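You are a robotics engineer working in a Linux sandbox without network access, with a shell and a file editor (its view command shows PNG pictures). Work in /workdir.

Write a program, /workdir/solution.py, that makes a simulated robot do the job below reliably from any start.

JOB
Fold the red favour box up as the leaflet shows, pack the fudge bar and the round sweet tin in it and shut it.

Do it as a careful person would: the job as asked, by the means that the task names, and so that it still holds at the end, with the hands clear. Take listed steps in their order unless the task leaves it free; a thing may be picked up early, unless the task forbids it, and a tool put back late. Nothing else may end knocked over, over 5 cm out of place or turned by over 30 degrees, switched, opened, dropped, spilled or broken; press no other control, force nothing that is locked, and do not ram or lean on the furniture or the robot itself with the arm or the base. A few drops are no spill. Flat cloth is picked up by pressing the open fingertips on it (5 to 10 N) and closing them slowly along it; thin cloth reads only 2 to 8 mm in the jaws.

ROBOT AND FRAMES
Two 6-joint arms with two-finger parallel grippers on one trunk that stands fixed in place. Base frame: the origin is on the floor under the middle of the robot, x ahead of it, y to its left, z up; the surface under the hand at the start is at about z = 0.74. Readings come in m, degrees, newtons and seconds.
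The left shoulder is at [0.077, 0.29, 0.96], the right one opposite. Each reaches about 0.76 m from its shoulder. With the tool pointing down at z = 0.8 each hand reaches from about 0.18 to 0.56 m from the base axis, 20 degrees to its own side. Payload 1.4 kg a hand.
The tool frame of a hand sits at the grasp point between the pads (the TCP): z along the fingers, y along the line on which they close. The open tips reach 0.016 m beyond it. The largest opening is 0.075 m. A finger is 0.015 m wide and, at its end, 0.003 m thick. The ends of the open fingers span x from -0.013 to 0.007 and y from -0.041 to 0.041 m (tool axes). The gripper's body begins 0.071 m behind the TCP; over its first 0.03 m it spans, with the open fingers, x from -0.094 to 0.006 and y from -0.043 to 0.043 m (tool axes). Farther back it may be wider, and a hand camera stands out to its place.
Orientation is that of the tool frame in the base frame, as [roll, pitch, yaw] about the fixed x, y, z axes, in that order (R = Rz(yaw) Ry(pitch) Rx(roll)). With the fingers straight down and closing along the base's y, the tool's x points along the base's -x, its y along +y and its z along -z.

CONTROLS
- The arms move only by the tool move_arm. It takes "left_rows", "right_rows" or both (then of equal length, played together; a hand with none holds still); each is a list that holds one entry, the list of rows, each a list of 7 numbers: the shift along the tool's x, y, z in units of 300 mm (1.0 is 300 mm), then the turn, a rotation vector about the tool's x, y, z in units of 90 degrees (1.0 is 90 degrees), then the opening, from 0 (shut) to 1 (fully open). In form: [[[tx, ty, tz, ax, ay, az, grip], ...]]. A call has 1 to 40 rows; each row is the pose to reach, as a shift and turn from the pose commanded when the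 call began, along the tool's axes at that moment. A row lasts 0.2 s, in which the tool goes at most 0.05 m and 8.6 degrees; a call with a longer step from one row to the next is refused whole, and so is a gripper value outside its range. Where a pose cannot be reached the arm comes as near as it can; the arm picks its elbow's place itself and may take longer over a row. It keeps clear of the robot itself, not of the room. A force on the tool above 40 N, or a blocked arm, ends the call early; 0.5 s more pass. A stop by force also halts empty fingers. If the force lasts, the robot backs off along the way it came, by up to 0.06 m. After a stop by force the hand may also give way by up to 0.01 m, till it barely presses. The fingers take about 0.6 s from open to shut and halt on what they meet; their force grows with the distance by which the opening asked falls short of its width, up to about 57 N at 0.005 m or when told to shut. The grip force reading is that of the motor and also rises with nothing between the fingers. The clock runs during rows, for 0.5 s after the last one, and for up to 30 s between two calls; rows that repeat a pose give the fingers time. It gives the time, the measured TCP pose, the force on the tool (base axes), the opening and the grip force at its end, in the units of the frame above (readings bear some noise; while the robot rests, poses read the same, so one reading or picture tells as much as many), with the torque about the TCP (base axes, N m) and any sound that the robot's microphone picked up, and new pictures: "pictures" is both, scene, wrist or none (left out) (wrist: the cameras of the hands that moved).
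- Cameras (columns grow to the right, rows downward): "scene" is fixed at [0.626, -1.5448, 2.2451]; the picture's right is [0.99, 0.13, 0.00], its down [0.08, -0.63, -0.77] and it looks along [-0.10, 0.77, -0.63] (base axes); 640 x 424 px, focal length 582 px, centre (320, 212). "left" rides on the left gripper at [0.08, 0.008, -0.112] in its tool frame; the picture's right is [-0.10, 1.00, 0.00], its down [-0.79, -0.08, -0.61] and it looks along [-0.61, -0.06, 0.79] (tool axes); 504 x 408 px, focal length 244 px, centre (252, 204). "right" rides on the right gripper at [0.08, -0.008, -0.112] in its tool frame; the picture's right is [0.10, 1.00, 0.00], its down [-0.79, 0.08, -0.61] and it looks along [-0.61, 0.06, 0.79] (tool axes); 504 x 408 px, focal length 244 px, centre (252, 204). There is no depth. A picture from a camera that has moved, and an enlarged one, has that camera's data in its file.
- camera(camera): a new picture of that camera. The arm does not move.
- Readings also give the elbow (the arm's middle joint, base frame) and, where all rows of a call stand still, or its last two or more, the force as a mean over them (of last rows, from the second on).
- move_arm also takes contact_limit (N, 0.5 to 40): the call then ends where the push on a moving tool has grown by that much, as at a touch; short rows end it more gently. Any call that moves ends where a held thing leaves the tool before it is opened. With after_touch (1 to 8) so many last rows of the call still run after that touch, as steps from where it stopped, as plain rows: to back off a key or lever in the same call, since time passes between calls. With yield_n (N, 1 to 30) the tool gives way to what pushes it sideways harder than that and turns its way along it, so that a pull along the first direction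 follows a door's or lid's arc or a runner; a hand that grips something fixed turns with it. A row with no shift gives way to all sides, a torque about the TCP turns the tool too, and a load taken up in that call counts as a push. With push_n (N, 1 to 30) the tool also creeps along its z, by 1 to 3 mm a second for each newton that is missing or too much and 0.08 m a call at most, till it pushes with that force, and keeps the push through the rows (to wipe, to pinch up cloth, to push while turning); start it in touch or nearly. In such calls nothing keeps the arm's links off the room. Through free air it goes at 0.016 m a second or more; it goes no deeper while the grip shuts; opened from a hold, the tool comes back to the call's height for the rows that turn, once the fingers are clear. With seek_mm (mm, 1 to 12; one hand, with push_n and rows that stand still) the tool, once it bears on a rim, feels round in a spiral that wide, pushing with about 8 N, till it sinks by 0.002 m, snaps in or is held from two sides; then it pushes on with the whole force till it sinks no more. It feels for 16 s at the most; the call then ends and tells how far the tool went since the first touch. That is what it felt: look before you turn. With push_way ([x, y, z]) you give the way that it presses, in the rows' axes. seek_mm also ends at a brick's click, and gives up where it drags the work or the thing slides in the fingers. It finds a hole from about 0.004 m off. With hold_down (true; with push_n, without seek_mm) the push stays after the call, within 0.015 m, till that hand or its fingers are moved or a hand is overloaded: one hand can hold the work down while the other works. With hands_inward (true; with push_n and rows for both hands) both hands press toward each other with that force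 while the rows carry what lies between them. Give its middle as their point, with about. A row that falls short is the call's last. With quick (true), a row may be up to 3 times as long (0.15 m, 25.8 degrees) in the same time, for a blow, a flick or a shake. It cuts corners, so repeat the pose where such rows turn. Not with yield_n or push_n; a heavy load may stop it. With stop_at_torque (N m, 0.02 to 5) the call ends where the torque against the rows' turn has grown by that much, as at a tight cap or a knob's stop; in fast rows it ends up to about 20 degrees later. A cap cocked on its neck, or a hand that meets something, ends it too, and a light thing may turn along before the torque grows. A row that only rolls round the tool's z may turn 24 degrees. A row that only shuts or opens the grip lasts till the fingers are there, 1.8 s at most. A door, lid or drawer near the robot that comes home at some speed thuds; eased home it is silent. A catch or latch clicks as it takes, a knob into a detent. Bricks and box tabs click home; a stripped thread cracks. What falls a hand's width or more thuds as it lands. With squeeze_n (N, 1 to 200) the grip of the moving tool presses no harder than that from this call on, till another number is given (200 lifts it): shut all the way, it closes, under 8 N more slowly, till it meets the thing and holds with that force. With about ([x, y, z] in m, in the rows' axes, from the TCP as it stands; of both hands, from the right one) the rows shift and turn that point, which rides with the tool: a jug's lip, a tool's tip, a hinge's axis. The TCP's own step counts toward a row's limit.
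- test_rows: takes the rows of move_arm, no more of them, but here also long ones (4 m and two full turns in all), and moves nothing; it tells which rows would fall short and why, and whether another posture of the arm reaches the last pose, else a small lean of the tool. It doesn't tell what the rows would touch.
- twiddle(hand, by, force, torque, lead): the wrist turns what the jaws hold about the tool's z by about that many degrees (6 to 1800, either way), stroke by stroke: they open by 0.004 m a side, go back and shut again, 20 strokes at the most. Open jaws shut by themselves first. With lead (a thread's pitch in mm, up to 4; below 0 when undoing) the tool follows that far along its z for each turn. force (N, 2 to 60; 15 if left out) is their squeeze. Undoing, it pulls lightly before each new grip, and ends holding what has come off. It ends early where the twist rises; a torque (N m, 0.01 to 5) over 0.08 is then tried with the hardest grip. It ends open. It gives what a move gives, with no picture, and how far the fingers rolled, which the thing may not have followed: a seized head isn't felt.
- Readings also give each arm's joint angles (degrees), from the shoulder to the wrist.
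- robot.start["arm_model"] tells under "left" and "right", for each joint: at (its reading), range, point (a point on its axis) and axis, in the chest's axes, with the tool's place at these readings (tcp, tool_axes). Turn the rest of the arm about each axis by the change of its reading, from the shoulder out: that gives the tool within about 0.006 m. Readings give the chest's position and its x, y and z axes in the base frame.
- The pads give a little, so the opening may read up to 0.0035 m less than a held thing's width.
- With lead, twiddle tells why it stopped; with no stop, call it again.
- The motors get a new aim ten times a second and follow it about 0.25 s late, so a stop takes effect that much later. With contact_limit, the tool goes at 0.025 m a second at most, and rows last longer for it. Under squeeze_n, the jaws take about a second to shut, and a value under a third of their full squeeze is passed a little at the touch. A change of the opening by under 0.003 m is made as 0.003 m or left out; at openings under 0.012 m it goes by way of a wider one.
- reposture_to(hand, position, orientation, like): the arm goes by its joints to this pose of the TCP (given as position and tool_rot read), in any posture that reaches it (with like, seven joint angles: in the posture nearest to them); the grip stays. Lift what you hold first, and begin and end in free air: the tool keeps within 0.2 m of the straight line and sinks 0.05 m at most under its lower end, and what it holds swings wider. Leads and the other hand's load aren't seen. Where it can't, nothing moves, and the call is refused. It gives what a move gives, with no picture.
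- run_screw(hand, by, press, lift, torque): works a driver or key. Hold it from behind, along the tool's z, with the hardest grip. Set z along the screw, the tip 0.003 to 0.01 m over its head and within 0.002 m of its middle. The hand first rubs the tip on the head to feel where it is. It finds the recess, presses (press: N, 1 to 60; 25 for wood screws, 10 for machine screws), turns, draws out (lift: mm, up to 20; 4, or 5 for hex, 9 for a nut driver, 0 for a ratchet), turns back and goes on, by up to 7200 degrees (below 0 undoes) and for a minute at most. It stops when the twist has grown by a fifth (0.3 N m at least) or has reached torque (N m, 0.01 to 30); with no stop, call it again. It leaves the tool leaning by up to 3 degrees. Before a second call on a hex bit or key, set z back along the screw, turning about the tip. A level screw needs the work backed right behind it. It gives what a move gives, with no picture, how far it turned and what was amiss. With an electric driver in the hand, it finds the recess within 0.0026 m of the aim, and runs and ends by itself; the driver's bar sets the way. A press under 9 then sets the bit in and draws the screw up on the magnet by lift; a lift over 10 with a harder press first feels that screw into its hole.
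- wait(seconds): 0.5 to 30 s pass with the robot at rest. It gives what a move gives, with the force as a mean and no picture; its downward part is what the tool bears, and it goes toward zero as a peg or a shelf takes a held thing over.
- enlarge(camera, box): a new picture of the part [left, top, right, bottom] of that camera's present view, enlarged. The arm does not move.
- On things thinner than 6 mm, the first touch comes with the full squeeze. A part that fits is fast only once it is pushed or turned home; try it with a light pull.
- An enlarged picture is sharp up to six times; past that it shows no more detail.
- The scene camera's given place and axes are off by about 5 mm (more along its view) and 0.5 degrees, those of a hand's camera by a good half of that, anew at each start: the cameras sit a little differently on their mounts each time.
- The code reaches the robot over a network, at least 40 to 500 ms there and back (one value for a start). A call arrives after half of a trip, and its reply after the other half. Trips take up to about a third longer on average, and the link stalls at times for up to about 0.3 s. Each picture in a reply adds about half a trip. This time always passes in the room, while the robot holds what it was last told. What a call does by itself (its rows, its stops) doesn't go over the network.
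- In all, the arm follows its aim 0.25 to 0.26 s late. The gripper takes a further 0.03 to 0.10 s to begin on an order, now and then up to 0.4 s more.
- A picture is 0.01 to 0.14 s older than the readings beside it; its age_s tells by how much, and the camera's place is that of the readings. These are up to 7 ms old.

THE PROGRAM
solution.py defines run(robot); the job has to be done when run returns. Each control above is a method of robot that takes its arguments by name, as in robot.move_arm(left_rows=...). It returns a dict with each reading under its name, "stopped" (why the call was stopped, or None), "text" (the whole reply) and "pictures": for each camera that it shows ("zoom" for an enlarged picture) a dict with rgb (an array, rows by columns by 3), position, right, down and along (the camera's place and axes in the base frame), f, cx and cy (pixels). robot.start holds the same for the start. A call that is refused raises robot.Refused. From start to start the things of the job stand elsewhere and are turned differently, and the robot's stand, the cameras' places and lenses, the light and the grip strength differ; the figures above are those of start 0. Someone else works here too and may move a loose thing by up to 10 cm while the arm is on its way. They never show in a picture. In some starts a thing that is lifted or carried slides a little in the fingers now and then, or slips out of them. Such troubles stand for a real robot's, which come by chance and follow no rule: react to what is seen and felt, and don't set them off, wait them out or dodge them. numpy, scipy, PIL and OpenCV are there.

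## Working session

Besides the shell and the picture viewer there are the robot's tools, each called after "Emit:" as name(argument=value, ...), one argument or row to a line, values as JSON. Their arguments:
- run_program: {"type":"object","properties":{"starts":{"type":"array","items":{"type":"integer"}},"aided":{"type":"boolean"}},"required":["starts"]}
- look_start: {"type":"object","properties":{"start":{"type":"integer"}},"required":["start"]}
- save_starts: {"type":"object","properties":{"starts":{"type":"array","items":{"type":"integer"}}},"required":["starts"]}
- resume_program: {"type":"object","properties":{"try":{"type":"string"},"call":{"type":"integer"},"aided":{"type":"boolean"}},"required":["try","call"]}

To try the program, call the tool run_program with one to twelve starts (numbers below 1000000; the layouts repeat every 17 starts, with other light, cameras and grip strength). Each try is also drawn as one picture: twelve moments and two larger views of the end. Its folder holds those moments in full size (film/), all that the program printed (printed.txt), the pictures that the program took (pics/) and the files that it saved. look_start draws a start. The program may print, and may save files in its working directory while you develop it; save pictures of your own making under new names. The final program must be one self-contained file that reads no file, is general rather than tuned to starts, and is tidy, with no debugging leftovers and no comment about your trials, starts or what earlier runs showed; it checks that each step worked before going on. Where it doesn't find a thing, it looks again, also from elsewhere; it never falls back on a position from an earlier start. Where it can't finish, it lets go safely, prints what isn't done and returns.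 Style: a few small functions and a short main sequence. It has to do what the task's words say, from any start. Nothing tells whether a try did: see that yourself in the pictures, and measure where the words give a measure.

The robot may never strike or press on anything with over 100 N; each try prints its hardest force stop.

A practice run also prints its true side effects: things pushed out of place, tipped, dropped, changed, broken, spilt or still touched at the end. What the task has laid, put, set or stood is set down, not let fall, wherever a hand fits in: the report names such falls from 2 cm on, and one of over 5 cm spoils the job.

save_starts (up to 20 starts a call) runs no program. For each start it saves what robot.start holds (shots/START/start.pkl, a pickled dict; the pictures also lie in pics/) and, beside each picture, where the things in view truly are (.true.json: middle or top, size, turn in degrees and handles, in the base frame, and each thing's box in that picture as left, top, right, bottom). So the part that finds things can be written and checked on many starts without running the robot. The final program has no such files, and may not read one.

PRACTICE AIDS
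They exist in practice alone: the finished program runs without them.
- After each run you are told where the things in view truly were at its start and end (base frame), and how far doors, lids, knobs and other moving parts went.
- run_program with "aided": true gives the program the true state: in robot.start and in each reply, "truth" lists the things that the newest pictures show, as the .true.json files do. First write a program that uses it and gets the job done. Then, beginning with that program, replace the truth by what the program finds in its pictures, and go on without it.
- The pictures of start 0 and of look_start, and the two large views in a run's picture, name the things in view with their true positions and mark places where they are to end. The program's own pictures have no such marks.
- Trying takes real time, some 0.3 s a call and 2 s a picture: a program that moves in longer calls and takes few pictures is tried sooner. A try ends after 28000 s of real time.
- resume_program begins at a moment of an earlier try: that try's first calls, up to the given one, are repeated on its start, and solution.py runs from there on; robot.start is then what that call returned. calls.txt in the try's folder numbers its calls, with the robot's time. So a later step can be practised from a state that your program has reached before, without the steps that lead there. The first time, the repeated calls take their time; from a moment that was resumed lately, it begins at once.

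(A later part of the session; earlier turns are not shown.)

Emit:
resume_program(
  try="042_start15",
  call=227,
  aided=true,
)

```text
start 15: the program ran to its end; ended at 472 s after 5 calls; force stops 0; side effects: favour front is still touched; favour right dust is still touched; picture: runs/044_start15/film.png
truly, at the start (base frame, m): red favour box middle [0.346, 0.249, 0.741], turned -38.0 degrees; fudge bar middle [0.623, -0.015, 0.758], turned -164.0 degrees; red favour box inside top [0.348, 0.252, 0.743], turned -38.0 degrees; round sweet tin middle [0.645, -0.118, 0.759], turned -168.0 degrees; water jug middle [0.531, -0.629, 0.865], turned 135.0 degrees; red favour box left outer wall middle [0.235, 0.335, 0.741], turned to 0.0 degrees (shut 90.0, open 0.0); red favour box front wall middle [0.286, 0.171, 0.741], turned to 0.0 degrees (shut 90.0, open 0.0); red favour box left front ear middle [0.18, 0.254, 0.741], turned to -0.0 degrees (shut 90.0, open 0.0); red favour box left wall top middle [0.206, 0.357, 0.741], turned to 0.0 degrees (shut 90.0, open 0.0); red favour box back wall middle [0.407, 0.327, 0.741], turned to -0.0 degrees (shut 90.0, open 0.0); red favour box left back ear middle [0.299, 0.409, 0.741], turned to 0.0 degrees (shut 90.0, open 0.0); red favour box left inner wall middle [0.178, 0.379, 0.741], turned to 0.0 degrees (shut 90.0, open 0.0); red favour box right outer wall middle [0.457, 0.163, 0.741], turned to 0.0 degrees (shut 90.0, open 0.0); red favour box right front ear middle [0.393, 0.089, 0.741], turned to -0.0 degrees (shut 90.0, open 0.0); red favour box right back ear middle [0.513, 0.244, 0.741], turned to 0.0 degrees (shut 90.0, open 0.0); red favour box lid middle [0.466, 0.404, 0.741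], turned to 0.0 degrees (shut 90.0, open 0.0)
truly, at the end (base frame, m): red favour box middle [0.421, 0.205, 0.741], turned -89.0 degrees; fudge bar middle [0.623, -0.015, 0.758], turned -164.0 degrees; red favour box inside top [0.425, 0.205, 0.743], turned -89.0 degrees; round sweet tin middle [0.645, -0.118, 0.759], turned -168.0 degrees; red favour box right lid wing middle [0.465, 0.118, 0.872], turned to 114.0 degrees (shut 90.0, open 0.0); red favour box front wall middle [0.353, 0.204, 0.774], turned to 88.3 degrees (shut 90.0, open 0.0); red favour box left inner wall middle [0.419, 0.306, 0.776], turned to 98.6 degrees (shut 90.0, open 0.0); red favour box left outer wall middle [0.419, 0.313, 0.774], turned to 89.6 degrees (shut 90.0, open 0.0); red favour box left wall top middle [0.419, 0.31, 0.807], turned to 80.7 degrees (shut 90.0, open 0.0); red favour box right wall top middle [0.422, 0.1, 0.806], turned to 90.7 degrees (shut 90.0, open 0.0); red favour box lid middle [0.486, 0.206, 0.871], turned to 3.1 degrees (shut 90.0, open 0.0); red favour box right inner wall middle [0.422, 0.103, 0.774], turned to 88.6 degrees (shut 90.0, open 0.0); red favour box left back ear middle [0.456, 0.31, 0.773], turned to 89.6 degrees (shut 90.0, open 0.0); red favour box right outer wall middle [0.422, 0.096, 0.774], turned to 89.6 degrees (shut 90.0, open 0.0); red favour box tuck flap middle [0.483, 0.206, 0.965], turned to -0.1 degrees (shut 90.0, open 0.0); red favour box back wall middle [0.488, 0.206, 0.774], turned to 88.9 degrees (shut 90.0, open 0.0)
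truly, parts that move: red favour box left outer wall turns from 90 (shut) to 0 (open) degrees: 0 at the start, 0 to 90.3 on the way, 89.6 at the end; red favour box front wall turns from 90 (shut) to 0 (open) degrees: 0 at the start, 0 to 89.8 on the way, 88.3 at the end; red favour box left front ear turns from 90 (shut) to 0 (open) degrees: -0 at the start, -0 to -0 on the way, -0 at the end; red favour box left wall top turns from 90 (shut) to 0 (open) degrees: 0 at the start, 0 to 81.2 on the way, 80.7 at the end; red favour box back wall turns from 90 (shut) to 0 (open) degrees: -0 at the start, -0 to 89.2 on the way, 88.9 at the end; red favour box left back ear turns from 90 (shut) to 0 (open) degrees: 0 at the start, 0 to 89.9 on the way, 89.6 at the end; red favour box left inner wall turns from 90 (shut) to 0 (open) degrees: 0 at the start, 0 to 109.6 on the way, 98.6 at the end; red favour box right outer wall turns from 90 (shut) to 0 (open) degrees: 0 at the start, 0 to 90.4 on the way, 89.6 at the end
```

```bash
cd /workdir; W=170 dev/last.sh 2 1
```

```text
/workdir/runs/044_start15
plan right lid wing r 0:j12 1:j4 2:j4 7:j22c25h124
[1.  0.  0.1]
230 3 r tip 130 72 138 err 0 0 0 F 1 -3 1 w2.1/50 [414 205 1 -89 0] rlw:-2 
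  LIMIT right [75.8 33.1 -6.2 13.4  8.2 38.4]
  NOTE 231 right hand out of reach, approached as far as the arm can: row 39 (row 39: the arm would meet the other arm; short by 0.01 m and 2.0 degrees)
<run_path>.Failed: the right hand was stopped on its way
231  l tip -56 -62 29 err 0 3 -2 F 2 1 5 w2.2/50 [421 205 -0 -89 0] l:3 rlw:114 
231  r tip 82 40 138 err 0 0 0 F -8 -2 7 w2.2/50 [421 205 -0 -89 0] 
```

View /workdir/pics/z.png

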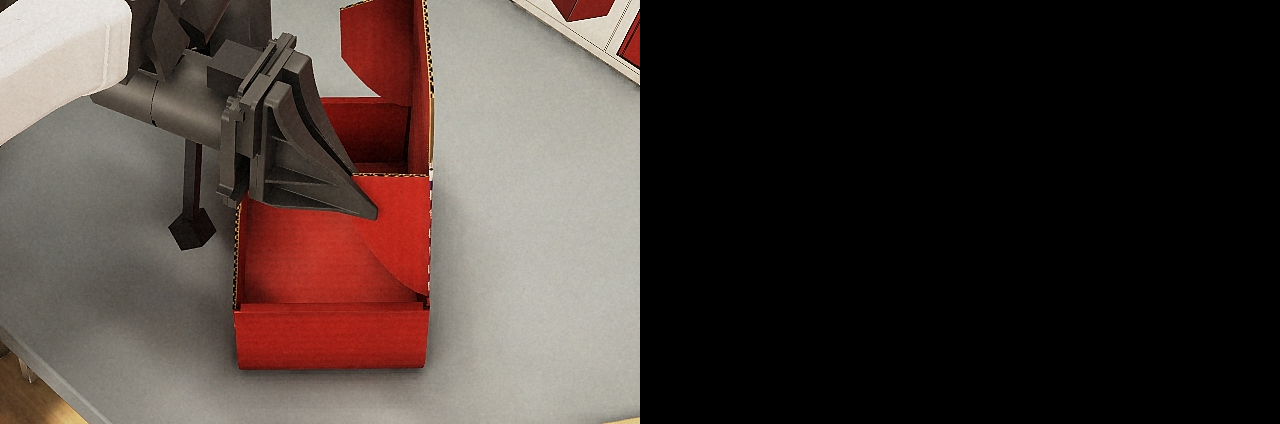

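```bash
cd /workdir/dev; ls /tmp/loc15/*.pkl | grep mark | tr '\n' ' '; timeout 500 python3 go.py local 15 shut from=pack | cut -c1-190
```

```text
/tmp/loc15/mark_back.pkl /tmp/loc15/mark_bars.pkl /tmp/loc15/mark_cal.pkl /tmp/loc15/mark_crease.pkl /tmp/loc15/mark_dbg.pkl /tmp/loc15/mark_drag.pkl /tmp/loc15/mark_e2.pkl /tmp/loc15/mark_ear.pkl /tmp/loc15/mark_ears.pkl /tmp/loc15/mark_fake.pkl /tmp/loc15/mark_front.pkl /tmp/loc15/mark_h.pkl /tmp/loc15/mark_hf.pkl /tmp/loc15/mark_hl.pkl /tmp/loc15/mark_lg.pkl /tmp/loc15/mark_lift.pkl /tmp/loc15/mark_over.pkl /tmp/loc15/mark_pack.pkl /tmp/loc15/mark_pinch.pkl /tmp/loc15/mark_pr.pkl /tmp/loc15/mark_rl.pkl /tmp/loc15/mark_rr.pkl /tmp/loc15/mark_sh.pkl /tmp/loc15/mark_shut.pkl /tmp/loc15/mark_sides.pkl /tmp/loc15/mark_sl.pkl /tmp/loc15/mark_sr.pkl /tmp/loc15/mark_toB.pkl /tmp/loc15/mark_toC.pkl /tmp/loc15/mark_top.pkl /tmp/loc15/mark_tuck.pkl /tmp/loc15/mark_w.pkl /tmp/loc15/mark_w2.pkl /tmp/loc15/mark_w3.pkl /tmp/loc15/mark_w4.pkl /tmp/loc15/mark_w5.pkl /tmp/loc15/mark_wl.pkl /tmp/loc15/mark_wr.pkl plan shut r
[[-1  0 -2 -2 -2 -2 -2 -3 -3 -3 -3 -3 -3]
 [-7 -6 -6 -6 -6 -6 -6 -7 -7 -7 -7 -7 -7]
 [ 7  8  8  8  8  8  8  7  7  7  7  7  7]]
87 down r tip 2 -73 133 err 2 -3 -3 F 0 0 0 w-1.8/48 [422 171 -0 -53 0] l:2 tf:49 rlw:80 llw:80 Rrails/tf=0 Rf-/tf=8 Rf+/tf=1
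plan stop l
92 9 r tip 0 -49 101 err 0 0 0 F 0 0 0 w-1.8/48 [422 171 -0 -53 0] Lf-/bw=2
94 11 r tip -1 -42 78 err -1 14 13 F 0 0 0 w-1.8/48 [422 171 -0 -53 0] Lf-/bw=1
96 13 r tip 0 -80 80 err 0 0 0 F 0 0 0 w-1.8/48 [422 171 -0 -53 0] Lf-/bw=1
plan press r
100 pressed r tip 3 -50 52 err 3 -11 -12 F 1 2 7 w-1.9/47 [422 171 0 -53 0] tf:48 Lf-/bw=1 Rf-/fw=7
103  r tip 0 -32 112 err 0 0 0 F 0 0 0 w-1.8/48 [422 171 -0 -53 0] rlw:78 llw:78 Rf-/fw=7
MARK shut 103 t=202 [422 171 -0 -53 0] fw:92 bw:91 l:1 tf:47 rfe:90 rbe:90 row:89 rwt:70 riw:108 rlw:78 lfe:90 lbe:90 low:89 lwt:70 liw:108 llw:78
 real 13s
```

```bash
cd /workdir/dev; cat >> exp.py <<'EOF'

def st_w6(rig):
    global BOX
    BOX=D;sync(rig);park(rig.left);rig.robot.d.eq_active[:]=1;cheat(rig,llw=90,rlw=90,tf=56,**{k:90 for k in 'fw bw rfe rbe lfe lbe row low rwt lwt riw liw'.split()})
EOF
timeout 500 python3 go.py local 15 w6,shut from=cal | cut -c1-190; grep -n "eq_active\|latch\|equality" sim.py | cut -c1-260
```

```text
MARK w6 18 t=34 [415 166 -0 -52 0] fw:89 bw:91 l:2 tf:49 rfe:90 rbe:90 row:89 rwt:87 riw:93 rlw:83 lfe:90 lbe:90 low:89 lwt:87 liw:93 llw:83
plan shut r
[[ 0  0 -2 -2 -2 -2 -2 -3 -3 -3 -3 -3 -3]
 [-6 -6 -6 -6 -6 -6 -6 -7 -7 -7 -7 -7 -7]
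 [ 8  8  8  8  8  8  8  7  7  7  7  7  7]]
21 down r tip 0 -71 134 err 0 -1 -1 F 0 0 1 w-1.8/47 [415 166 -0 -52 0] l:50 tf:58 rlw:88 llw:88 Rf-/tf=3
plan stop l
26 9 r tip 0 -47 102 err 0 2 1 F 0 -3 3 w-1.8/48 [419 168 -0 -53 0] fw:91 l:53 tf:111 Rf-/tf=3 Lf-/bw=5 Rf+/tf=6
28 11 r tip -1 -50 71 err -1 5 5 F 0 -7 2 w-1.9/47 [420 169 -0 -53 0] l:68 tf:115 Lf-/bw=6 Rf+/tf=7
30 13 r tip 0 -80 80 err 0 0 0 F 0 0 0 w-1.8/48 [417 167 -0 -53 0] l:71 tf:102 Lf-/bw=5 Rf+/tf=7
plan press r
34 pressed r tip 0 -43 60 err 0 -4 -4 F 1 -1 17 w-1.9/47 [417 167 -0 -53 0] fw:88 l:91 tf:88 Lf-/bw=1 Rf-/l=13 Rf+/l=4
37  r tip -1 -35 111 err -1 -1 0 F 0 0 0 w-1.8/48 [417 167 -0 -53 0] Rf+/l=4 Rf-/l=13
MARK shut 37 t=69 [417 167 -0 -53 0] fw:89 bw:91 l:91 tf:88 rfe:90 rbe:90 row:89 rwt:88 riw:92 rlw:88 lfe:90 lbe:90 low:89 lwt:88 liw:92 llw:88
 real 8s
82:<equality><joint joint1="leftf1" joint2="leftf-1" solref=".004 1" solimp=".99 .999 .001"/><joint joint1="rightf1" joint2="rightf-1" solref=".004 1" solimp=".99 .999 .001"/>{''.join(f'<connect name="{n}" site1="{n}a" site2="{n}b" active="false" solref=".02 1
114:                    if norm(d.site(h+'a').xpos-d.site(h+'b').xpos)<.0012: d.eq_active[m.equality(h).id]=1
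```

```bash
cd /workdir/dev; cat >> exp.py <<'EOF'
def st_wr(rig): twist(rig.right,'right lid wing',(130,205),98);sweep(rig.right,'right lid wing',(141,195),178)
EOF
python3 go.py real 15 wr,tuck,lg,pack from=wl@042
```

```text
resume try 042_start15 call 227
```

Emit:
resume_program(
  try="042_start15",
  call=227,
  aided=true,
)

```text
start 15: the program ran to its end; ended at 547 s after 45 calls; force stops 0; side effects: none; picture: runs/045_start15/film.png
truly, at the start (base frame, m): red favour box middle [0.346, 0.249, 0.741], turned -38.0 degrees; fudge bar middle [0.623, -0.015, 0.758], turned -164.0 degrees; red favour box inside top [0.348, 0.252, 0.743], turned -38.0 degrees; round sweet tin middle [0.645, -0.118, 0.759], turned -168.0 degrees; water jug middle [0.531, -0.629, 0.865], turned 135.0 degrees; red favour box left outer wall middle [0.235, 0.335, 0.741], turned to 0.0 degrees (shut 90.0, open 0.0); red favour box front wall middle [0.286, 0.171, 0.741], turned to 0.0 degrees (shut 90.0, open 0.0); red favour box left front ear middle [0.18, 0.254, 0.741], turned to -0.0 degrees (shut 90.0, open 0.0); red favour box left wall top middle [0.206, 0.357, 0.741], turned to 0.0 degrees (shut 90.0, open 0.0); red favour box back wall middle [0.407, 0.327, 0.741], turned to -0.0 degrees (shut 90.0, open 0.0); red favour box left back ear middle [0.299, 0.409, 0.741], turned to 0.0 degrees (shut 90.0, open 0.0); red favour box left inner wall middle [0.178, 0.379, 0.741], turned to 0.0 degrees (shut 90.0, open 0.0); red favour box right outer wall middle [0.457, 0.163, 0.741], turned to 0.0 degrees (shut 90.0, open 0.0); red favour box right front ear middle [0.393, 0.089, 0.741], turned to -0.0 degrees (shut 90.0, open 0.0); red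 favour box right back ear middle [0.513, 0.244, 0.741], turned to 0.0 degrees (shut 90.0, open 0.0); red favour box lid middle [0.466, 0.404, 0.741], turned to 0.0 degrees (shut 90.0, open 0.0)
truly, at the end (base frame, m): red favour box middle [0.42, 0.174, 0.741], turned -51.0 degrees; fudge bar middle [0.4, 0.203, 0.752], turned -146.0 degrees; red favour box inside top [0.423, 0.177, 0.743], turned -51.0 degrees; round sweet tin middle [0.647, -0.12, 0.759], turned -168.0 degrees; red favour box right wall top middle [0.486, 0.092, 0.806], turned to 90.8 degrees (shut 90.0, open 0.0); red favour box right lid wing middle [0.517, 0.125, 0.874], turned to 86.2 degrees (shut 90.0, open 0.0); red favour box right inner wall middle [0.483, 0.095, 0.774], turned to 88.5 degrees (shut 90.0, open 0.0); red favour box lid middle [0.474, 0.217, 0.871], turned to -1.0 degrees (shut 90.0, open 0.0); red favour box front wall middle [0.368, 0.133, 0.774], turned to 89.7 degrees (shut 90.0, open 0.0); red favour box right outer wall middle [0.488, 0.089, 0.774], turned to 89.6 degrees (shut 90.0, open 0.0); red favour box back wall middle [0.472, 0.216, 0.774], turned to 89.3 degrees (shut 90.0, open 0.0); red favour box tuck flap middle [0.458, 0.205, 0.955], turned to 51.2 degrees (shut 90.0, open 0.0); red favour box left wall top middle [0.355, 0.257, 0.807], turned to 80.7 degrees (shut 90.0, open 0.0); red favour box left lid wing middle [0.395, 0.278, 0.874], turned to 90.1 degrees (shut 90.0, open 0.0); red favour box left inner wall middle [0.357, 0.254, 0.776], turned to 98.6 degrees (shut 90.0, open 0.0); red favour box left outer wall middle [0.353, 0.259, 0.774], turned to 89.6 degrees (shut 90.0, open 0.0)
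truly, parts that move: red favour box left outer wall turns from 90 (shut) to 0 (open) degrees: 0 at the start, 0 to 89.6 on the way, 89.6 at the end; red favour box front wall turns from 90 (shut) to 0 (open) degrees: 0 at the start, 0 to 89.8 on the way, 89.7 at the end; red favour box left front ear turns from 90 (shut) to 0 (open) degrees: -0 at the start, -0 to 89.6 on the way, 89.6 at the end; red favour box left wall top turns from 90 (shut) to 0 (open) degrees: 0 at the start, 0 to 80.7 on the way, 80.7 at the end; red favour box back wall turns from 90 (shut) to 0 (open) degrees: -0 at the start, -0 to 89.3 on the way, 89.3 at the end; red favour box left back ear turns from 90 (shut) to 0 (open) degrees: 0 at the start, 0 to 89.6 on the way, 89.6 at the end; red favour box left inner wall turns from 90 (shut) to 0 (open) degrees: 0 at the start, 0 to 98.6 on the way, 98.6 at the end; red favour box right outer wall turns from 90 (shut) to 0 (open) degrees: 0 at the start, 0 to 89.6 on the way, 89.6 at the end
```

```bash
cd /workdir; W=170 dev/last.sh 2 1
```

```text
/workdir/runs/045_start15
plan right lid wing r
[0.7 0.1 0.7]
230 3 r tip 130 71 135 err 0 -1 -3 F 4 -5 0 w2.1/50 [414 205 1 -89 0] rlw:-2 
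232 8 r tip 90 39 140 err -3 0 0 F 3 -2 -1 w2.1/50 [416 207 1 -88 0] rlw:97 
234 12 r tip 141 19 180 err -1 0 0 F -2 3 0 w30.1/0 [415 206 1 -89 0] rlw:49 
235  r tip 142 18 180 err -1 0 0 F -2 3 0 w30.1/0 [415 206 1 -89 0] 
plan right lid wing r
237 swept r tip 54 74 132 err 1 6 4 F 1 -4 2 w0.0/37 [417 207 -0 -88 0] l:-6 rlw:171 
239  r tip 104 21 126 err -1 -2 -5 F -1 2 -3 w0.0/38 [417 207 1 -88 0] l:-1 rlw:87 
MARK wr 239 t=479 [417 207 1 -88 0] fw:89 bw:89 rfe:90 rbe:90 row:90 rwt:91 riw:88 rlw:87 lfe:90 lbe:90 low:90 lwt:81 liw:99 llw:90
plan tuck flap r 0:j4
[1. 0. 0.]
242 3 r tip 71 76 232 err -1 1 1 F 1 -4 1 w2.1/50 [417 207 -0 -88 0] 
244 8 r tip 70 37 185 err -2 -1 1 F 0 -5 5 w2.1/50 [419 208 -0 -87 0] l:1 tf:104 
246 12 r tip 127 42 214 err 0 0 -3 F 0 2 -2 w30.1/0 [418 207 1 -88 0] l:-1 tf:53 
247  r tip 127 41 214 err 0 0 -3 F 0 2 -2 w30.1/0 [418 207 1 -88 0] 
MARK tuck 247 t=492 [418 207 1 -88 0] fw:90 bw:89 tf:53 rfe:90 rbe:90 row:90 rwt:91 riw:88 rlw:86 lfe:90 lbe:90 low:90 lwt:81 liw:99 llw:90
250 carried l tip 26 -89 31 err 0 -3 -1 F -1 0 2 w2.1/50 [418 174 1 -54 0] 
MARK lg 252 t=511 [418 174 -0 -53 0] fw:90 bw:89 tf:53 rfe:90 rbe:90 row:90 rwt:91 riw:88 rlw:86 lfe:90 lbe:90 low:90 lwt:81 liw:99 llw:90
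pack 0.0 18.0 [-0.1 -0.5  0.8] [-1.   0.1  0. ]
257 picked r tip 276 52 15 err 2 2 3 F 0 -2 1 w55.7/0 [418 174 -0 -53 0] 
260 put r tip -33 4 12 err -1 4 6 F 2 -6 9 w43.9/8 [418 174 -0 -54 0] 
262  r tip -32 3 92 err 0 4 0 F -1 0 -1 w55.8/0 [418 174 -0 -54 0] 
[-34.6   1.7  11. ]
pack 0.0 14.0 [ 0.1 -0.6  0.8] [-1.  -0.1 -0. ]
267 picked r tip 370 13 10 err 0 1 -2 F 0 3 0 w62.1/0 [418 174 -0 -54 0] 
270 put r tip 37 -6 4 err 1 -6 -2 F 0 -2 4 w0.0/14 [419 175 -0 -53 0] 
272  r tip 36 -2 90 err 2 2 -1 F 0 1 -1 w66.5/0 [420 174 -0 -51 0] tf:51 
[371.3  -8.6  18. ]
MARK pack 272 t=546 [420 174 -0 -51 0] fw:90 bw:89 tf:51 rfe:90 rbe:90 row:90 rwt:91 riw:88 rlw:86 lfe:90 lbe:90 low:90 lwt:81 liw:99 llw:90
```

```bash
cd /workdir/dev; python3 go.py real 15 shut from=pack@045
```

```text
resume try 045_start15 call 272
```

Emit:
resume_program(
  try="045_start15",
  call=272,
  aided=true,
)

```text
start 15: the program ran to its end; ended at 587 s after 23 calls; force stops 0; side effects: favour lid is still touched; picture: runs/046_start15/film.png
truly, at the start (base frame, m): red favour box middle [0.346, 0.249, 0.741], turned -38.0 degrees; fudge bar middle [0.623, -0.015, 0.758], turned -164.0 degrees; red favour box inside top [0.348, 0.252, 0.743], turned -38.0 degrees; round sweet tin middle [0.645, -0.118, 0.759], turned -168.0 degrees; water jug middle [0.531, -0.629, 0.865], turned 135.0 degrees; red favour box left outer wall middle [0.235, 0.335, 0.741], turned to 0.0 degrees (shut 90.0, open 0.0); red favour box front wall middle [0.286, 0.171, 0.741], turned to 0.0 degrees (shut 90.0, open 0.0); red favour box left front ear middle [0.18, 0.254, 0.741], turned to -0.0 degrees (shut 90.0, open 0.0); red favour box left wall top middle [0.206, 0.357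, 0.741], turned to 0.0 degrees (shut 90.0, open 0.0); red favour box back wall middle [0.407, 0.327, 0.741], turned to -0.0 degrees (shut 90.0, open 0.0); red favour box left back ear middle [0.299, 0.409, 0.741], turned to 0.0 degrees (shut 90.0, open 0.0); red favour box left inner wall middle [0.178, 0.379, 0.741], turned to 0.0 degrees (shut 90.0, open 0.0); red favour box right outer wall middle [0.457, 0.163, 0.741], turned to 0.0 degrees (shut 90.0, open 0.0); red favour box right front ear middle [0.393, 0.089, 0.741], turned to -0.0 degrees (shut 90.0, open 0.0); red favour box right back ear middle [0.513, 0.244, 0.741], turned to 0.0 degrees (shut 90.0, open 0.0); red favour box lid middle [0.466, 0.404, 0.741], turned to 0.0 degrees (shut 90.0, open 0.0)
truly, at the end (base frame, m): red favour box middle [0.451, 0.217, 0.741], turned -50.0 degrees; round sweet tin middle [0.647, -0.12, 0.759], turned -168.0 degrees; red favour box tuck flap middle [0.393, 0.168, 0.841], turned to 60.8 degrees (shut 90.0, open 0.0); red favour box lid middle [0.456, 0.221, 0.833], turned to 65.1 degrees (shut 90.0, open 0.0); red favour box back wall middle [0.502, 0.259, 0.774], turned to 91.2 degrees (shut 90.0, open 0.0); red favour box left lid wing middle [0.385, 0.288, 0.811], turned to 90.0 degrees (shut 90.0, open 0.0); red favour box front wall middle [0.4, 0.175, 0.774], turned to 89.8 degrees (shut 90.0, open 0.0); red favour box left wall top middle [0.384, 0.298, 0.807], turned to 80.7 degrees (shut 90.0, open 0.0); red favour box left inner wall middle [0.387, 0.295, 0.776], turned to 98.6 degrees (shut 90.0, open 0.0); red favour box left outer wall middle [0.382, 0.301, 0.774], turned to 89.7 degrees (shut 90.0, open 0.0); red favour box right lid wing middle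 [0.51, 0.139, 0.811], turned to 88.5 degrees (shut 90.0, open 0.0); red favour box right wall top middle [0.519, 0.136, 0.806], turned to 90.7 degrees (shut 90.0, open 0.0); red favour box right back ear middle [0.546, 0.159, 0.772], turned to 89.6 degrees (shut 90.0, open 0.0); red favour box right inner wall middle [0.516, 0.139, 0.774], turned to 88.7 degrees (shut 90.0, open 0.0); red favour box right outer wall middle [0.521, 0.134, 0.774], turned to 89.6 degrees (shut 90.0, open 0.0); red favour box right front ear middle [0.491, 0.113, 0.773], turned to 89.6 degrees (shut 90.0, open 0.0)
truly, parts that move: red favour box left outer wall turns from 90 (shut) to 0 (open) degrees: 0 at the start, 0 to 89.7 on the way, 89.7 at the end; red favour box front wall turns from 90 (shut) to 0 (open) degrees: 0 at the start, 0 to 89.8 on the way, 89.8 at the end; red favour box left front ear turns from 90 (shut) to 0 (open) degrees: -0 at the start, -0 to -0 on the way, -0 at the end; red favour box left wall top turns from 90 (shut) to 0 (open) degrees: 0 at the start, 0 to 80.7 on the way, 80.7 at the end; red favour box back wall turns from 90 (shut) to 0 (open) degrees: -0 at the start, -0 to 91.2 on the way, 91.2 at the end; red favour box left back ear turns from 90 (shut) to 0 (open) degrees: 0 at the start, 0 to 0 on the way, 0 at the end; red favour box left inner wall turns from 90 (shut) to 0 (open) degrees: 0 at the start, 0 to 98.6 on the way, 98.6 at the end; red favour box right outer wall turns from 90 (shut) to 0 (open) degrees: 0 at the start, 0 to 89.6 on the way, 89.6 at the end
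```

```bash
cd /workdir; W=170 dev/last.sh 2 1
```

```text
/workdir/runs/046_start15
plan shut r
[[ 0  0 -2 -2 -2 -2 -2 -2 -2 -2 -2 -2 -2]
 [-6 -6 -6 -6 -6 -6 -6 -6 -6 -6 -6 -6 -6]
 [ 8  8  8  8  8  8  8  8  8  8  8  8  8]]
275 down r tip 0 -66 137 err 0 -1 -1 F -1 4 2 w0.0/38 [421 175 -0 -51 0] l:48 tf:66 rlw:88 
plan stop l
280 9 r tip 1 -46 105 err 1 2 0 F -1 -2 3 w0.0/38 [427 180 -0 -53 0] bw:91 l:54 tf:106 
283 11 r tip -1 -43 78 err -1 11 8 F 0 0 0 w0.0/38 [427 180 -0 -52 0] l:30 tf:74 
286 13 r tip 1 -80 81 err 1 1 1 F -2 3 -1 w0.0/39 [426 179 -0 -52 0] tf:61 rlw:86 
plan press r
291 pressed r tip 3 -56 49 err 3 -20 -19 F 0 -2 2 w0.0/38 [445 207 -0 -52 0] l:76 tf:68 rlw:89 
294  r tip 11 -79 116 err -1 0 1 F 1 0 -1 w0.0/38 [451 217 -0 -50 0] l:65 tf:61 
MARK shut 295 t=587 [451 217 -0 -50 0] fw:90 bw:91 l:65 tf:61 rfe:90 rbe:90 row:90 rwt:91 riw:89 rlw:88 lfe:90 lbe:90 low:90 lwt:81 liw:99 llw:90
```

View /workdir/pics/z.png

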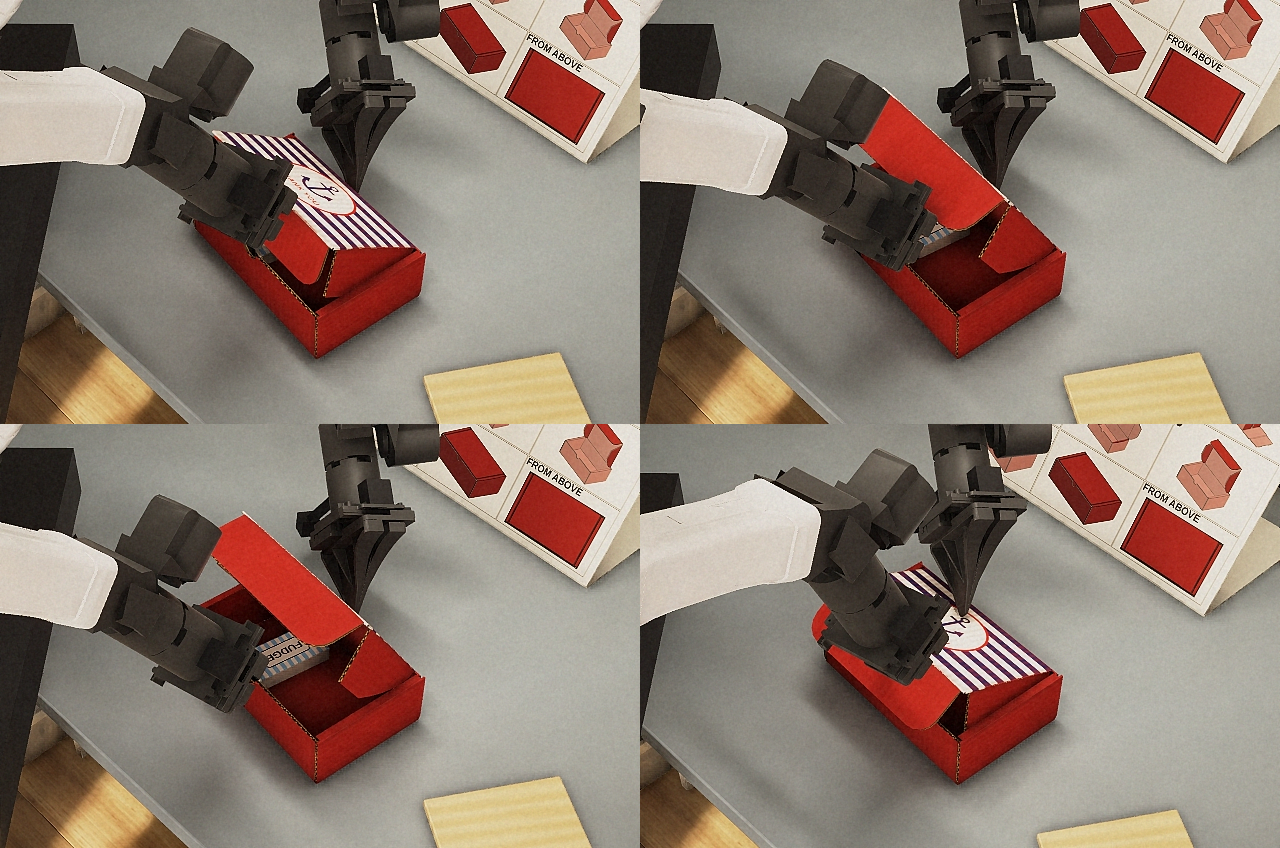

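```bash
cd /workdir/dev; cat >> exp.py <<'EOF'
def st_shut(rig):
    a,b=rig.right,rig.left;c='tuck flap';sync(rig);B=rig.box;t0=rig.tracker.angle(c)
    def make(sg):
        def cage(l,t,n,u=32,v=None,off=0,slope=30,w=.042):
            P=rig.panels({c:t,'lid':l});p=apply(P[c],np.array((0,260.7+u,-1.4-off))/1000);q=apply(P['lid'],(0,.2607-v/1000,-.0014)) if v else p+w*B[:3,:3]@(0,cos(slope),sin(slope))
            r=apply(inv(B),p)-(0,.0665,.065)
            return finger(p,unit(q-p),norm(q-p),0,P,B[:3,:3]@(np.cross(X,r)*.3/(r@r)-n*unit(r))*(n>0),sg)
        def top(l,t,n,slope,w,off=0):
            P=rig.panels({c:t,'lid':l});return finger(apply(P['lid'],(0,.224,-.0014-off)),-B[:3,:3]@(0,cos(slope),sin(slope)),w,0,P,-n*Z,-sg)
        return ([cage(0,t0,0,off=15)]+[cage(l,t0+d,n) for l,d,n in((0,3,2),(12,8,3),(25,10,2),(46,12,1))]+[cage(*v) for v in((48,85,6,32,32),(50,105,8,32,36),(52,124,9,32,38),(62,124,9,32,38),(73,118,9,32,38))]
            +[top(*v) for v in((75,101,3,22,.045),(78,98,3,5,.055),(90,90,5,0,.06),(90,90,14,0,.06),(90,90,0,0,.06),(90,90,0,0,.06,.04))])
    S,P=either(a,make,'shut');dirs(rig,P);a.travel(P[0],jaws=.042);go(a,S,P,1,5);a.shoot();show(a,'down');sync(rig)
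    Q=[free(rig,(0,y,z)) for y,z in((92,60),(82,8),(73,3),(73,-1))];Q[-1]=Q[-1]._replace(force=-18*Z);R=plan(b,Q,'stop');dirs(rig,R);b.travel(R[0],jaws=0);go(b,Q,R,1,4);show(b)
    for i,j in((5,8),(8,10),(10,12),(12,14)): go(a,S,P,i,j,.008);a.shoot();show(a,j);view(rig,(.5,-.3,.25))
    go(a,S,P,14,16);off(b);rig.call('wait',seconds=20);look(a);show(a)
EOF
timeout 500 python3 go.py local 15 shut from=w6 | cut -c1-190
```

```text
plan shut r 0:j10000 1:j10000 4:c9 5:j35c17
[[ 6  6  6  7  8  7  4  3  3  4  4  5  4  3  4  4]
 [-4 -4 -4 -4 -3  0 -1 -3 -4 -5 -3 -1  0  0  0  0]
 [ 7  7  7  6  5  7  9  9  8  8  8  9  9  9  9  9]]
Failed: the right hand cannot reach its place
18  l tip -199 11 258 err 0 0 0 F 0 0 0 w75.0/0 [415 166 -0 -52 0] fw:89 bw:91 l:2 tf:49 rfe:90 rbe:90 row:89 rwt:87 riw:93 rlw:83 lfe:90 lbe:90 low:89 lwt:87 liw:93 llw:83 
18  r tip 262 -343 258 err 0 -1 0 F 0 0 0 w75.0/0 [415 166 -0 -52 0] 
 real 0s
```

```bash
cd /workdir/dev; python3 - <<'EOF'
s=open('exp.py').read()
s=s.replace("[cage(0,t0,0,off=15)]+[cage(l,t0+d,n) for l,d,n in((0,3,2),(12,8,3),(25,10,2),(46,12,1))]+[cage(*v) for v in((48,85,6,32,32),(50,105,8,32,36),(52,124,9,32,38),(62,124,9,32,38),(73,118,9,32,38))]","[cage(0,t0,0,off=15,slope=55)]+[cage(l,t0+d,n,slope=55-l/3) for l,d,n in((0,3,2),(12,8,3),(25,10,2),(46,12,1))]+[cage(48,88,6,slope=30)]+[cage(*v) for v in((50,108,8,32,28),(52,124,9,32,32),(62,124,9,32,34),(73,118,9,32,36))]")
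open('exp.py','w').write(s)
EOF
timeout 500 python3 go.py local 15 shut from=w6 | cut -c1-190
```

```text
plan shut r 1:c5
[[ 0  0 -1 -2 -2 -1  1  0 -2 -4 -2  2  4  4  5  6]
 [-8 -8 -8 -7 -6 -5 -3 -4 -5 -6 -4 -1  0  0  0  0]
 [ 6  6  6  7  7  9  9  9  8  7  9 10  9  9  9  8]]
21 down r tip 0 -46 155 err 0 -1 -2 F 0 0 1 w42.0/0 [415 166 0 -52 0] fw:90 bw:91 l:47 tf:58 rfe:90 rbe:90 row:89 rwt:88 riw:92 rlw:88 lfe:90 lbe:90 low:89 lwt:88 liw:92 llw:88 Rf+/tf=2
plan stop l
[[-4 -4 -4 -4]
 [ 4  4  4  4]
 [ 8  8  8  8]]
23  l tip 0 76 0 err 0 3 1 F -1 3 24 w-1.9/46 [415 166 -0 -52 0] Rf+/tf=1 Lf+/T=24
25 8 r tip 2 -31 114 err 2 -4 -4 F 1 -8 4 w32.7/3 [421 170 15 -51 13] l:72 tf:73 Lf+/T=29 Rf+/tf=9 Lf-/bw=6 Lf-sh/bw=5 Rf-/l=1
27 10 r tip 1 -45 81 err 1 -5 1 F -1 -15 8 w37.9/4 [420 169 7 -51 6] l:81 tf:82 Lf+/T=31 Lf-/bw=15 Lf-sh/bw=5 Rf+/tf=17 Lf+/bw=3
29 12 r tip 0 -53 81 err 0 1 -1 F 0 0 2 w55.0/0 [418 169 -0 -53 0] l:77 tf:57 Lf+/T=30 Lf+/bw=4 Lf-/bw=11 Rf+/tf=17 Rf-/l=2
31 14 r tip 1 -57 67 err 1 1 3 F 1 -2 17 w59.9/1 [417 168 -0 -53 0] l:87 tf:52 Lf+/T=26 Rf-/l=17
35  r tip 3 -50 106 err -1 2 2 F 0 1 1 w60.0/0 [409 164 -0 -53 0] l:63 Lf+/T=26 Rf-/l=17 Rf+/tf=1
MARK shut 35 t=87 [409 164 -0 -53 0] fw:91 bw:91 l:63 tf:53 rfe:90 rbe:90 row:89 rwt:89 riw:91 rlw:88 lfe:90 lbe:90 low:89 lwt:89 liw:91 llw:88
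 real 11s
```

```bash
cd /workdir/dev; python3 - <<'EOF'
s=open('exp.py').read()
s=s.replace("P=rig.panels({c:t,'lid':l});p=apply(P[c]","P=rig.panels({c:t,'lid':l},pose(B[:3,1]*.007*(n>5)));p=apply(P[c]")
s=s.replace("P=rig.panels({c:t,'lid':l});return finger(apply(P['lid'],(0,.224","P=rig.panels({c:t,'lid':l},pose(B[:3,1]*.007));return finger(apply(P['lid'],(0,.224")
s=s.replace("((92,60),(82,8),(73,3),(73,-1))];Q[-1]=Q[-1]._replace(force=-18*Z);","((92,80),(82,52),(73,52),(70,52))];")
open('exp.py','w').write(s)
EOF
timeout 500 python3 go.py local 15 shut from=w6 | cut -c1-190;python3 go.py real 15 shut from=pack@045
```

```text
plan shut r 1:c5
[[ 0  0 -1 -2 -2 -1  1  0 -2 -4 -2  3  5  5  6  7]
 [-8 -8 -8 -7 -6 -5 -3 -4 -5 -6 -4 -1  0  0  0  0]
 [ 6  6  6  7  7  9  9  9  8  7  9  9  9  9  8  7]]
21 down r tip 0 -46 155 err 0 -1 -2 F 0 0 1 w42.0/0 [415 166 0 -52 0] fw:90 bw:91 l:47 tf:58 rfe:90 rbe:90 row:89 rwt:88 riw:92 rlw:88 lfe:90 lbe:90 low:89 lwt:88 liw:92 llw:88 Rf+/tf=2
plan stop l
[[-6 -6 -6 -6]
 [ 4  4  4  4]
 [ 7  7  7  7]]
23  l tip 0 72 52 err 0 2 0 F 0 1 0 w-1.8/48 [415 166 -0 -52 0] Rf+/tf=2 Lf-/bw=1
25 8 r tip 0 -23 114 err 0 -3 -3 F 1 -7 5 w32.7/2 [419 169 -0 -53 0] l:53 tf:120 Lf-/bw=5 Rf+/tf=9 Rf-/l=1
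27 10 r tip -2 -30 80 err -2 3 0 F 0 -6 2 w37.7/2 [421 171 -0 -54 0] l:71 tf:123 Lf-/bw=6 Rf+/tf=9
29 12 r tip 0 -44 82 err 0 2 1 F 0 0 4 w55.0/0 [416 166 -0 -54 0] fw:84 l:74 tf:97 Lf-/bw=6 Rf+/tf=7 Rf-/l=8
31 14 r tip 1 -50 61 err 1 0 -3 F -1 0 10 w60.0/0 [415 165 -0 -54 0] fw:88 l:91 tf:88 Rf-/l=10
35  r tip 1 -51 105 err 0 0 1 F 0 0 0 w60.0/0 [415 165 -0 -54 0] fw:90 Rf-/l=10
MARK shut 35 t=86 [415 165 -0 -54 0] fw:90 bw:91 l:91 tf:89 rfe:90 rbe:90 row:89 rwt:89 riw:91 rlw:88 lfe:90 lbe:90 low:89 lwt:89 liw:91 llw:88
 real 11s
resume try 045_start15 call 272
```

Emit:
resume_program(
  try="045_start15",
  call=272,
  aided=true,
)

```text
start 15: the program ran to its end; ended at 604 s after 21 calls; force stops 0; side effects: none; picture: runs/047_start15/film.png
truly, at the start (base frame, m): red favour box middle [0.346, 0.249, 0.741], turned -38.0 degrees; fudge bar middle [0.623, -0.015, 0.758], turned -164.0 degrees; red favour box inside top [0.348, 0.252, 0.743], turned -38.0 degrees; round sweet tin middle [0.645, -0.118, 0.759], turned -168.0 degrees; water jug middle [0.531, -0.629, 0.865], turned 135.0 degrees; red favour box left outer wall middle [0.235, 0.335, 0.741], turned to 0.0 degrees (shut 90.0, open 0.0); red favour box front wall middle [0.286, 0.171, 0.741], turned to 0.0 degrees (shut 90.0, open 0.0); red favour box left front ear middle [0.18, 0.254, 0.741], turned to -0.0 degrees (shut 90.0, open 0.0); red favour box left wall top middle [0.206, 0.357, 0.741], turned to 0.0 degrees (shut 90.0, open 0.0); red favour box back wall middle [0.407, 0.327, 0.741], turned to -0.0 degrees (shut 90.0, open 0.0); red favour box left back ear middle [0.299, 0.409, 0.741], turned to 0.0 degrees (shut 90.0, open 0.0); red favour box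 left inner wall middle [0.178, 0.379, 0.741], turned to 0.0 degrees (shut 90.0, open 0.0); red favour box right outer wall middle [0.457, 0.163, 0.741], turned to 0.0 degrees (shut 90.0, open 0.0); red favour box right front ear middle [0.393, 0.089, 0.741], turned to -0.0 degrees (shut 90.0, open 0.0); red favour box right back ear middle [0.513, 0.244, 0.741], turned to 0.0 degrees (shut 90.0, open 0.0); red favour box lid middle [0.466, 0.404, 0.741], turned to 0.0 degrees (shut 90.0, open 0.0)
truly, at the end (base frame, m): red favour box middle [0.425, 0.169, 0.741], turned -35.0 degrees; fudge bar middle [0.398, 0.191, 0.752], turned -130.0 degrees; red favour box inside top [0.427, 0.172, 0.743], turned -35.0 degrees; round sweet tin middle [0.647, -0.12, 0.759], turned -168.0 degrees; red favour box lid middle [0.459, 0.218, 0.871], turned to 3.3 degrees (shut 90.0, open 0.0); red favour box back wall middle [0.463, 0.223, 0.774], turned to 91.1 degrees (shut 90.0, open 0.0); red favour box front wall middle [0.386, 0.114, 0.774], turned to 89.7 degrees (shut 90.0, open 0.0); red favour box left lid wing middle [0.366, 0.254, 0.871], turned to 90.0 degrees (shut 90.0, open 0.0); red favour box tuck flap middle [0.442, 0.194, 0.952], turned to 52.3 degrees (shut 90.0, open 0.0); red favour box left wall top middle [0.339, 0.229, 0.807], turned to 80.7 degrees (shut 90.0, open 0.0); red favour box right lid wing middle [0.526, 0.142, 0.871], turned to 86.4 degrees (shut 90.0, open 0.0); red favour box left front ear middle [0.318, 0.199, 0.773], turned to 89.6 degrees (shut 90.0, open 0.0); red favour box right wall top middle [0.511, 0.108, 0.806], turned to 90.6 degrees (shut 90.0, open 0.0); red favour box left inner wall middle [0.342, 0.227, 0.776], turned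 to 98.6 degrees (shut 90.0, open 0.0); red favour box left outer wall middle [0.336, 0.231, 0.774], turned to 89.6 degrees (shut 90.0, open 0.0); red favour box right front ear middle [0.49, 0.078, 0.773], turned to 89.6 degrees (shut 90.0, open 0.0)
truly, parts that move: red favour box left outer wall turns from 90 (shut) to 0 (open) degrees: 0 at the start, 0 to 89.7 on the way, 89.6 at the end; red favour box front wall turns from 90 (shut) to 0 (open) degrees: 0 at the start, 0 to 89.7 on the way, 89.7 at the end; red favour box left front ear turns from 90 (shut) to 0 (open) degrees: -0 at the start, -0 to 89.6 on the way, 89.6 at the end; red favour box left wall top turns from 90 (shut) to 0 (open) degrees: 0 at the start, 0 to 80.7 on the way, 80.7 at the end; red favour box back wall turns from 90 (shut) to 0 (open) degrees: -0 at the start, -0 to 91.2 on the way, 91.1 at the end; red favour box left back ear turns from 90 (shut) to 0 (open) degrees: 0 at the start, 0 to 0 on the way, 0 at the end; red favour box left inner wall turns from 90 (shut) to 0 (open) degrees: 0 at the start, 0 to 98.6 on the way, 98.6 at the end; red favour box right outer wall turns from 90 (shut) to 0 (open) degrees: 0 at the start, 0 to 89.6 on the way, 89.6 at the end
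```

```bash
cd /workdir; W=170 dev/last.sh 2 .7
```

```text
/workdir/runs/047_start15
plan shut r 1:c5 15:j12
[[ 4  4  4  6  6  6  4  4  4  4  4  5  6  5  5  7]
 [-8 -7 -7 -6 -5 -4 -3 -4 -5 -5 -3 -1  0  0  0  0]
 [ 5  5  6  6  6  7  9  8  8  7  8  9  8  9  9  7]]
275 down r tip -1 -41 156 err -1 -2 -5 F 0 0 1 w42.5/0 [420 174 -0 -51 0] bw:91 tf:54 
plan stop l
[[-7 -7 -7 -7]
 [ 5  5  5  5]
 [ 5  5  5  5]]
277  l tip -1 70 51 err -1 0 -1 F 0 4 -2 w0.0/38 [419 173 -0 -52 0] 
279 8 r tip 10 -2 120 err 10 14 0 F 0 1 6 w33.5/0 [418 170 5 -50 4] l:7 rlw:90 
282 10 r tip 11 -7 97 err 11 22 13 F 1 0 4 w36.7/1 [425 171 -0 -43 0] l:18 rlw:94 
285 12 r tip 3 -43 79 err 3 0 -5 F 0 -6 -1 w54.9/0 [425 170 -0 -35 0] l:3 rlw:86 
288 14 r tip 15 -52 46 err 15 -4 -22 F 0 2 0 w60.9/0 [425 170 -0 -35 0] 
293  r tip -19 -44 107 err 1 0 0 F -1 -2 -1 w60.9/0 [425 169 -0 -35 0] 
MARK shut 293 t=604 [425 169 -0 -35 0] fw:90 bw:91 l:3 tf:52 rfe:90 rbe:90 row:90 rwt:91 riw:89 rlw:86 lfe:90 lbe:90 low:90 lwt:81 liw:99 llw:90
```

View /workdir/pics/z.png

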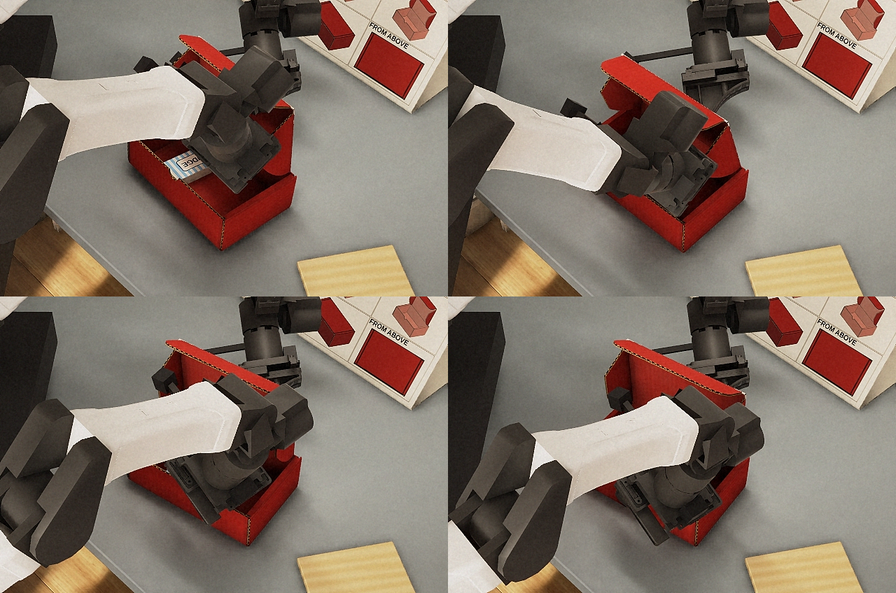

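```bash
cd /workdir/dev; cat >> exp.py <<'EOF'
def st_lower(rig):
    a=rig.right;c='tuck flap';sync(rig);B=rig.box;t0=rig.tracker.angle(c);xy=(0,277)
    def push(l,t,n):
        s=touch(rig,c,xy,{c:t,'lid':l});p=apply(inv(B)@s.panels[c],np.r_[xy,0]/1000)-(0,.0665,.065)
        return s._replace(force=B[:3,:3]@(np.cross(X,p)*.35/(p@p)-n*unit(p)))
    S=[touch(rig,c,xy,{},0,15)]+[push(l,t0+d,n) for l,d,n in((0,3,3),(12,8,4),(25,6,3),(40,4,2),(60,4,2),(80,4,2))]+[touch(rig,c,xy,{'lid':l},0,o) for l,o in((60,0),(45,3),(35,15))]
    P=plan(a,S,'lower');dirs(rig,P);a.travel(P[0],jaws=0)
    for i,j in((1,3),(3,4),(4,5),(5,7),(7,10)): go(a,S,P,i,j);a.shoot();show(a,j)
    look(a)
    if tang('lid')<25: raise Failed('lid')
def st_shut(rig):
    a,b=rig.right,rig.left;c='tuck flap';sync(rig);B=rig.box;t0=rig.tracker.angle(c);l0=rig.tracker.angle('lid')
    def make(sg):
        def cage(l,t,n,u=32,v=None,off=0,slope=30,w=.042):
            P=rig.panels({c:t,'lid':l},pose(B[:3,1]*.007*(n>5)));p=apply(P[c],np.array((0,260.7+u,-1.4-off))/1000);q=apply(P['lid'],(0,.2607-v/1000,-.0014)) if v else p+w*B[:3,:3]@(0,cos(slope),sin(slope))
            r=apply(inv(B),p)-(0,.0665,.065)
            return finger(p,unit(q-p),norm(q-p),0,P,B[:3,:3]@(np.cross(X,r)*.3/(r@r)-n*unit(r))*(n>0),sg)
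        def top(l,t,n,slope,w,off=0):
            P=rig.panels({c:t,'lid':l},pose(B[:3,1]*.007));return finger(apply(P['lid'],(0,.224,-.0014-off)),-B[:3,:3]@(0,cos(slope),sin(slope)),w,0,P,-n*Z,-sg)
        first=cage(48,t0+5,1,32,22)
        return ([first._replace(poses=pose(Z*(.012+.002*(48-l0)))@first.poses,panels=rig.panels(),force=0*Z),first]+[cage(*v) for v in((50,85,6,32,25),(50,108,8,32,28),(52,124,9,32,32),(62,124,9,32,34),(73,118,9,32,36))]
            +[top(*v) for v in((75,101,3,22,.045),(78,98,3,5,.055),(90,90,5,0,.06),(90,90,14,0,.06),(90,90,0,0,.06),(90,90,0,0,.06,.04))])
    Q=[free(rig,(0,y,z)) for y,z in((92,80),(82,52),(73,52),(70,52))];R=plan(b,Q,'stop');dirs(rig,R);b.travel(R[0],jaws=0);go(b,Q,R,1,4);show(b)
    S,P=either(a,make,'shut');dirs(rig,P);a.travel(P[0],jaws=S[0].jaws)
    for i,j in((1,2),(2,5),(5,7),(7,9),(9,11)): go(a,S,P,i,j,.008);a.shoot();show(a,j);j>2 and view(rig,(.5,-.3,.25))
    go(a,S,P,11,13);off(b);rig.call('wait',seconds=20);look(a);show(a)
EOF
timeout 500 python3 go.py local 15 lower,shut from=w6 | cut -c1-190;python3 go.py real 15 lower,shut from=pack@045
```

```text
plan lower r
[[ 0  0 -2 -2 -1 -3 -1 -3 -4 -5]
 [-6 -6 -6 -6 -4 -3 -2 -3 -5 -6]
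 [ 8  8  8  8  9  9 10  9  8  7]]
21 3 r tip -1 16 194 err -1 -5 -4 F 0 0 4 w-1.9/47 [415 166 -0 -52 0] fw:90 bw:91 l:15 tf:57 rfe:90 rbe:90 row:89 rwt:87 riw:92 rlw:83 lfe:90 lbe:90 low:89 lwt:87 liw:92 llw:83 Rf-/tf=5
23 4 r tip -1 -11 181 err -1 -3 -3 F 0 1 2 w-1.8/47 [415 165 0 -52 0] l:27 rlw:85 llw:85 Rf-/tf=5
25 5 r tip -1 -38 160 err -1 -2 -2 F 0 1 1 w-1.8/47 [414 165 1 -52 1] l:39 rlw:87 llw:87 Rf-/tf=2
27 7 r tip 0 -73 74 err 0 3 0 F 0 -1 2 w-1.8/48 [417 167 -0 -52 0] l:79 Rf-/tf=2 Rf+/tf=2
29 10 r tip 0 -26 187 err 0 0 0 F 0 0 0 w-1.8/48 [419 168 -0 -52 0] l:36 Rf+/tf=2 Rf-/tf=1
MARK lower 30 t=50 [419 168 -0 -52 0] fw:90 bw:91 l:36 tf:56 rfe:90 rbe:90 row:89 rwt:88 riw:92 rlw:88 lfe:90 lbe:90 low:89 lwt:88 liw:92 llw:88
plan stop l
[[-6 -6 -6 -6]
 [ 4  4  4  4]
 [ 7  7  7  7]]
32  l tip 0 71 52 err 0 1 0 F 0 0 0 w-1.8/48 [418 167 -0 -52 0] Lf-/bw=1
plan shut r 0:j10000 1:j10000
[[ 2  3  4  0  0 -2 -4 -1  4  6  6  7  8]
 [ 1  1 -2 -3 -4 -5 -6 -4 -1  0  0  0  0]
 [10  9  9  9  9  8  7  9  9  8  8  7  6]]
Failed: the right hand cannot reach its place
32  l tip 0 71 52 err 0 1 0 F 0 0 0 w-1.8/48 [418 167 -0 -52 0] 
32  r tip -1 -30 187 err 0 0 0 F 0 0 0 w-1.8/48 [418 167 -0 -52 0] 
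 real 5s
resume try 045_start15 call 272
```

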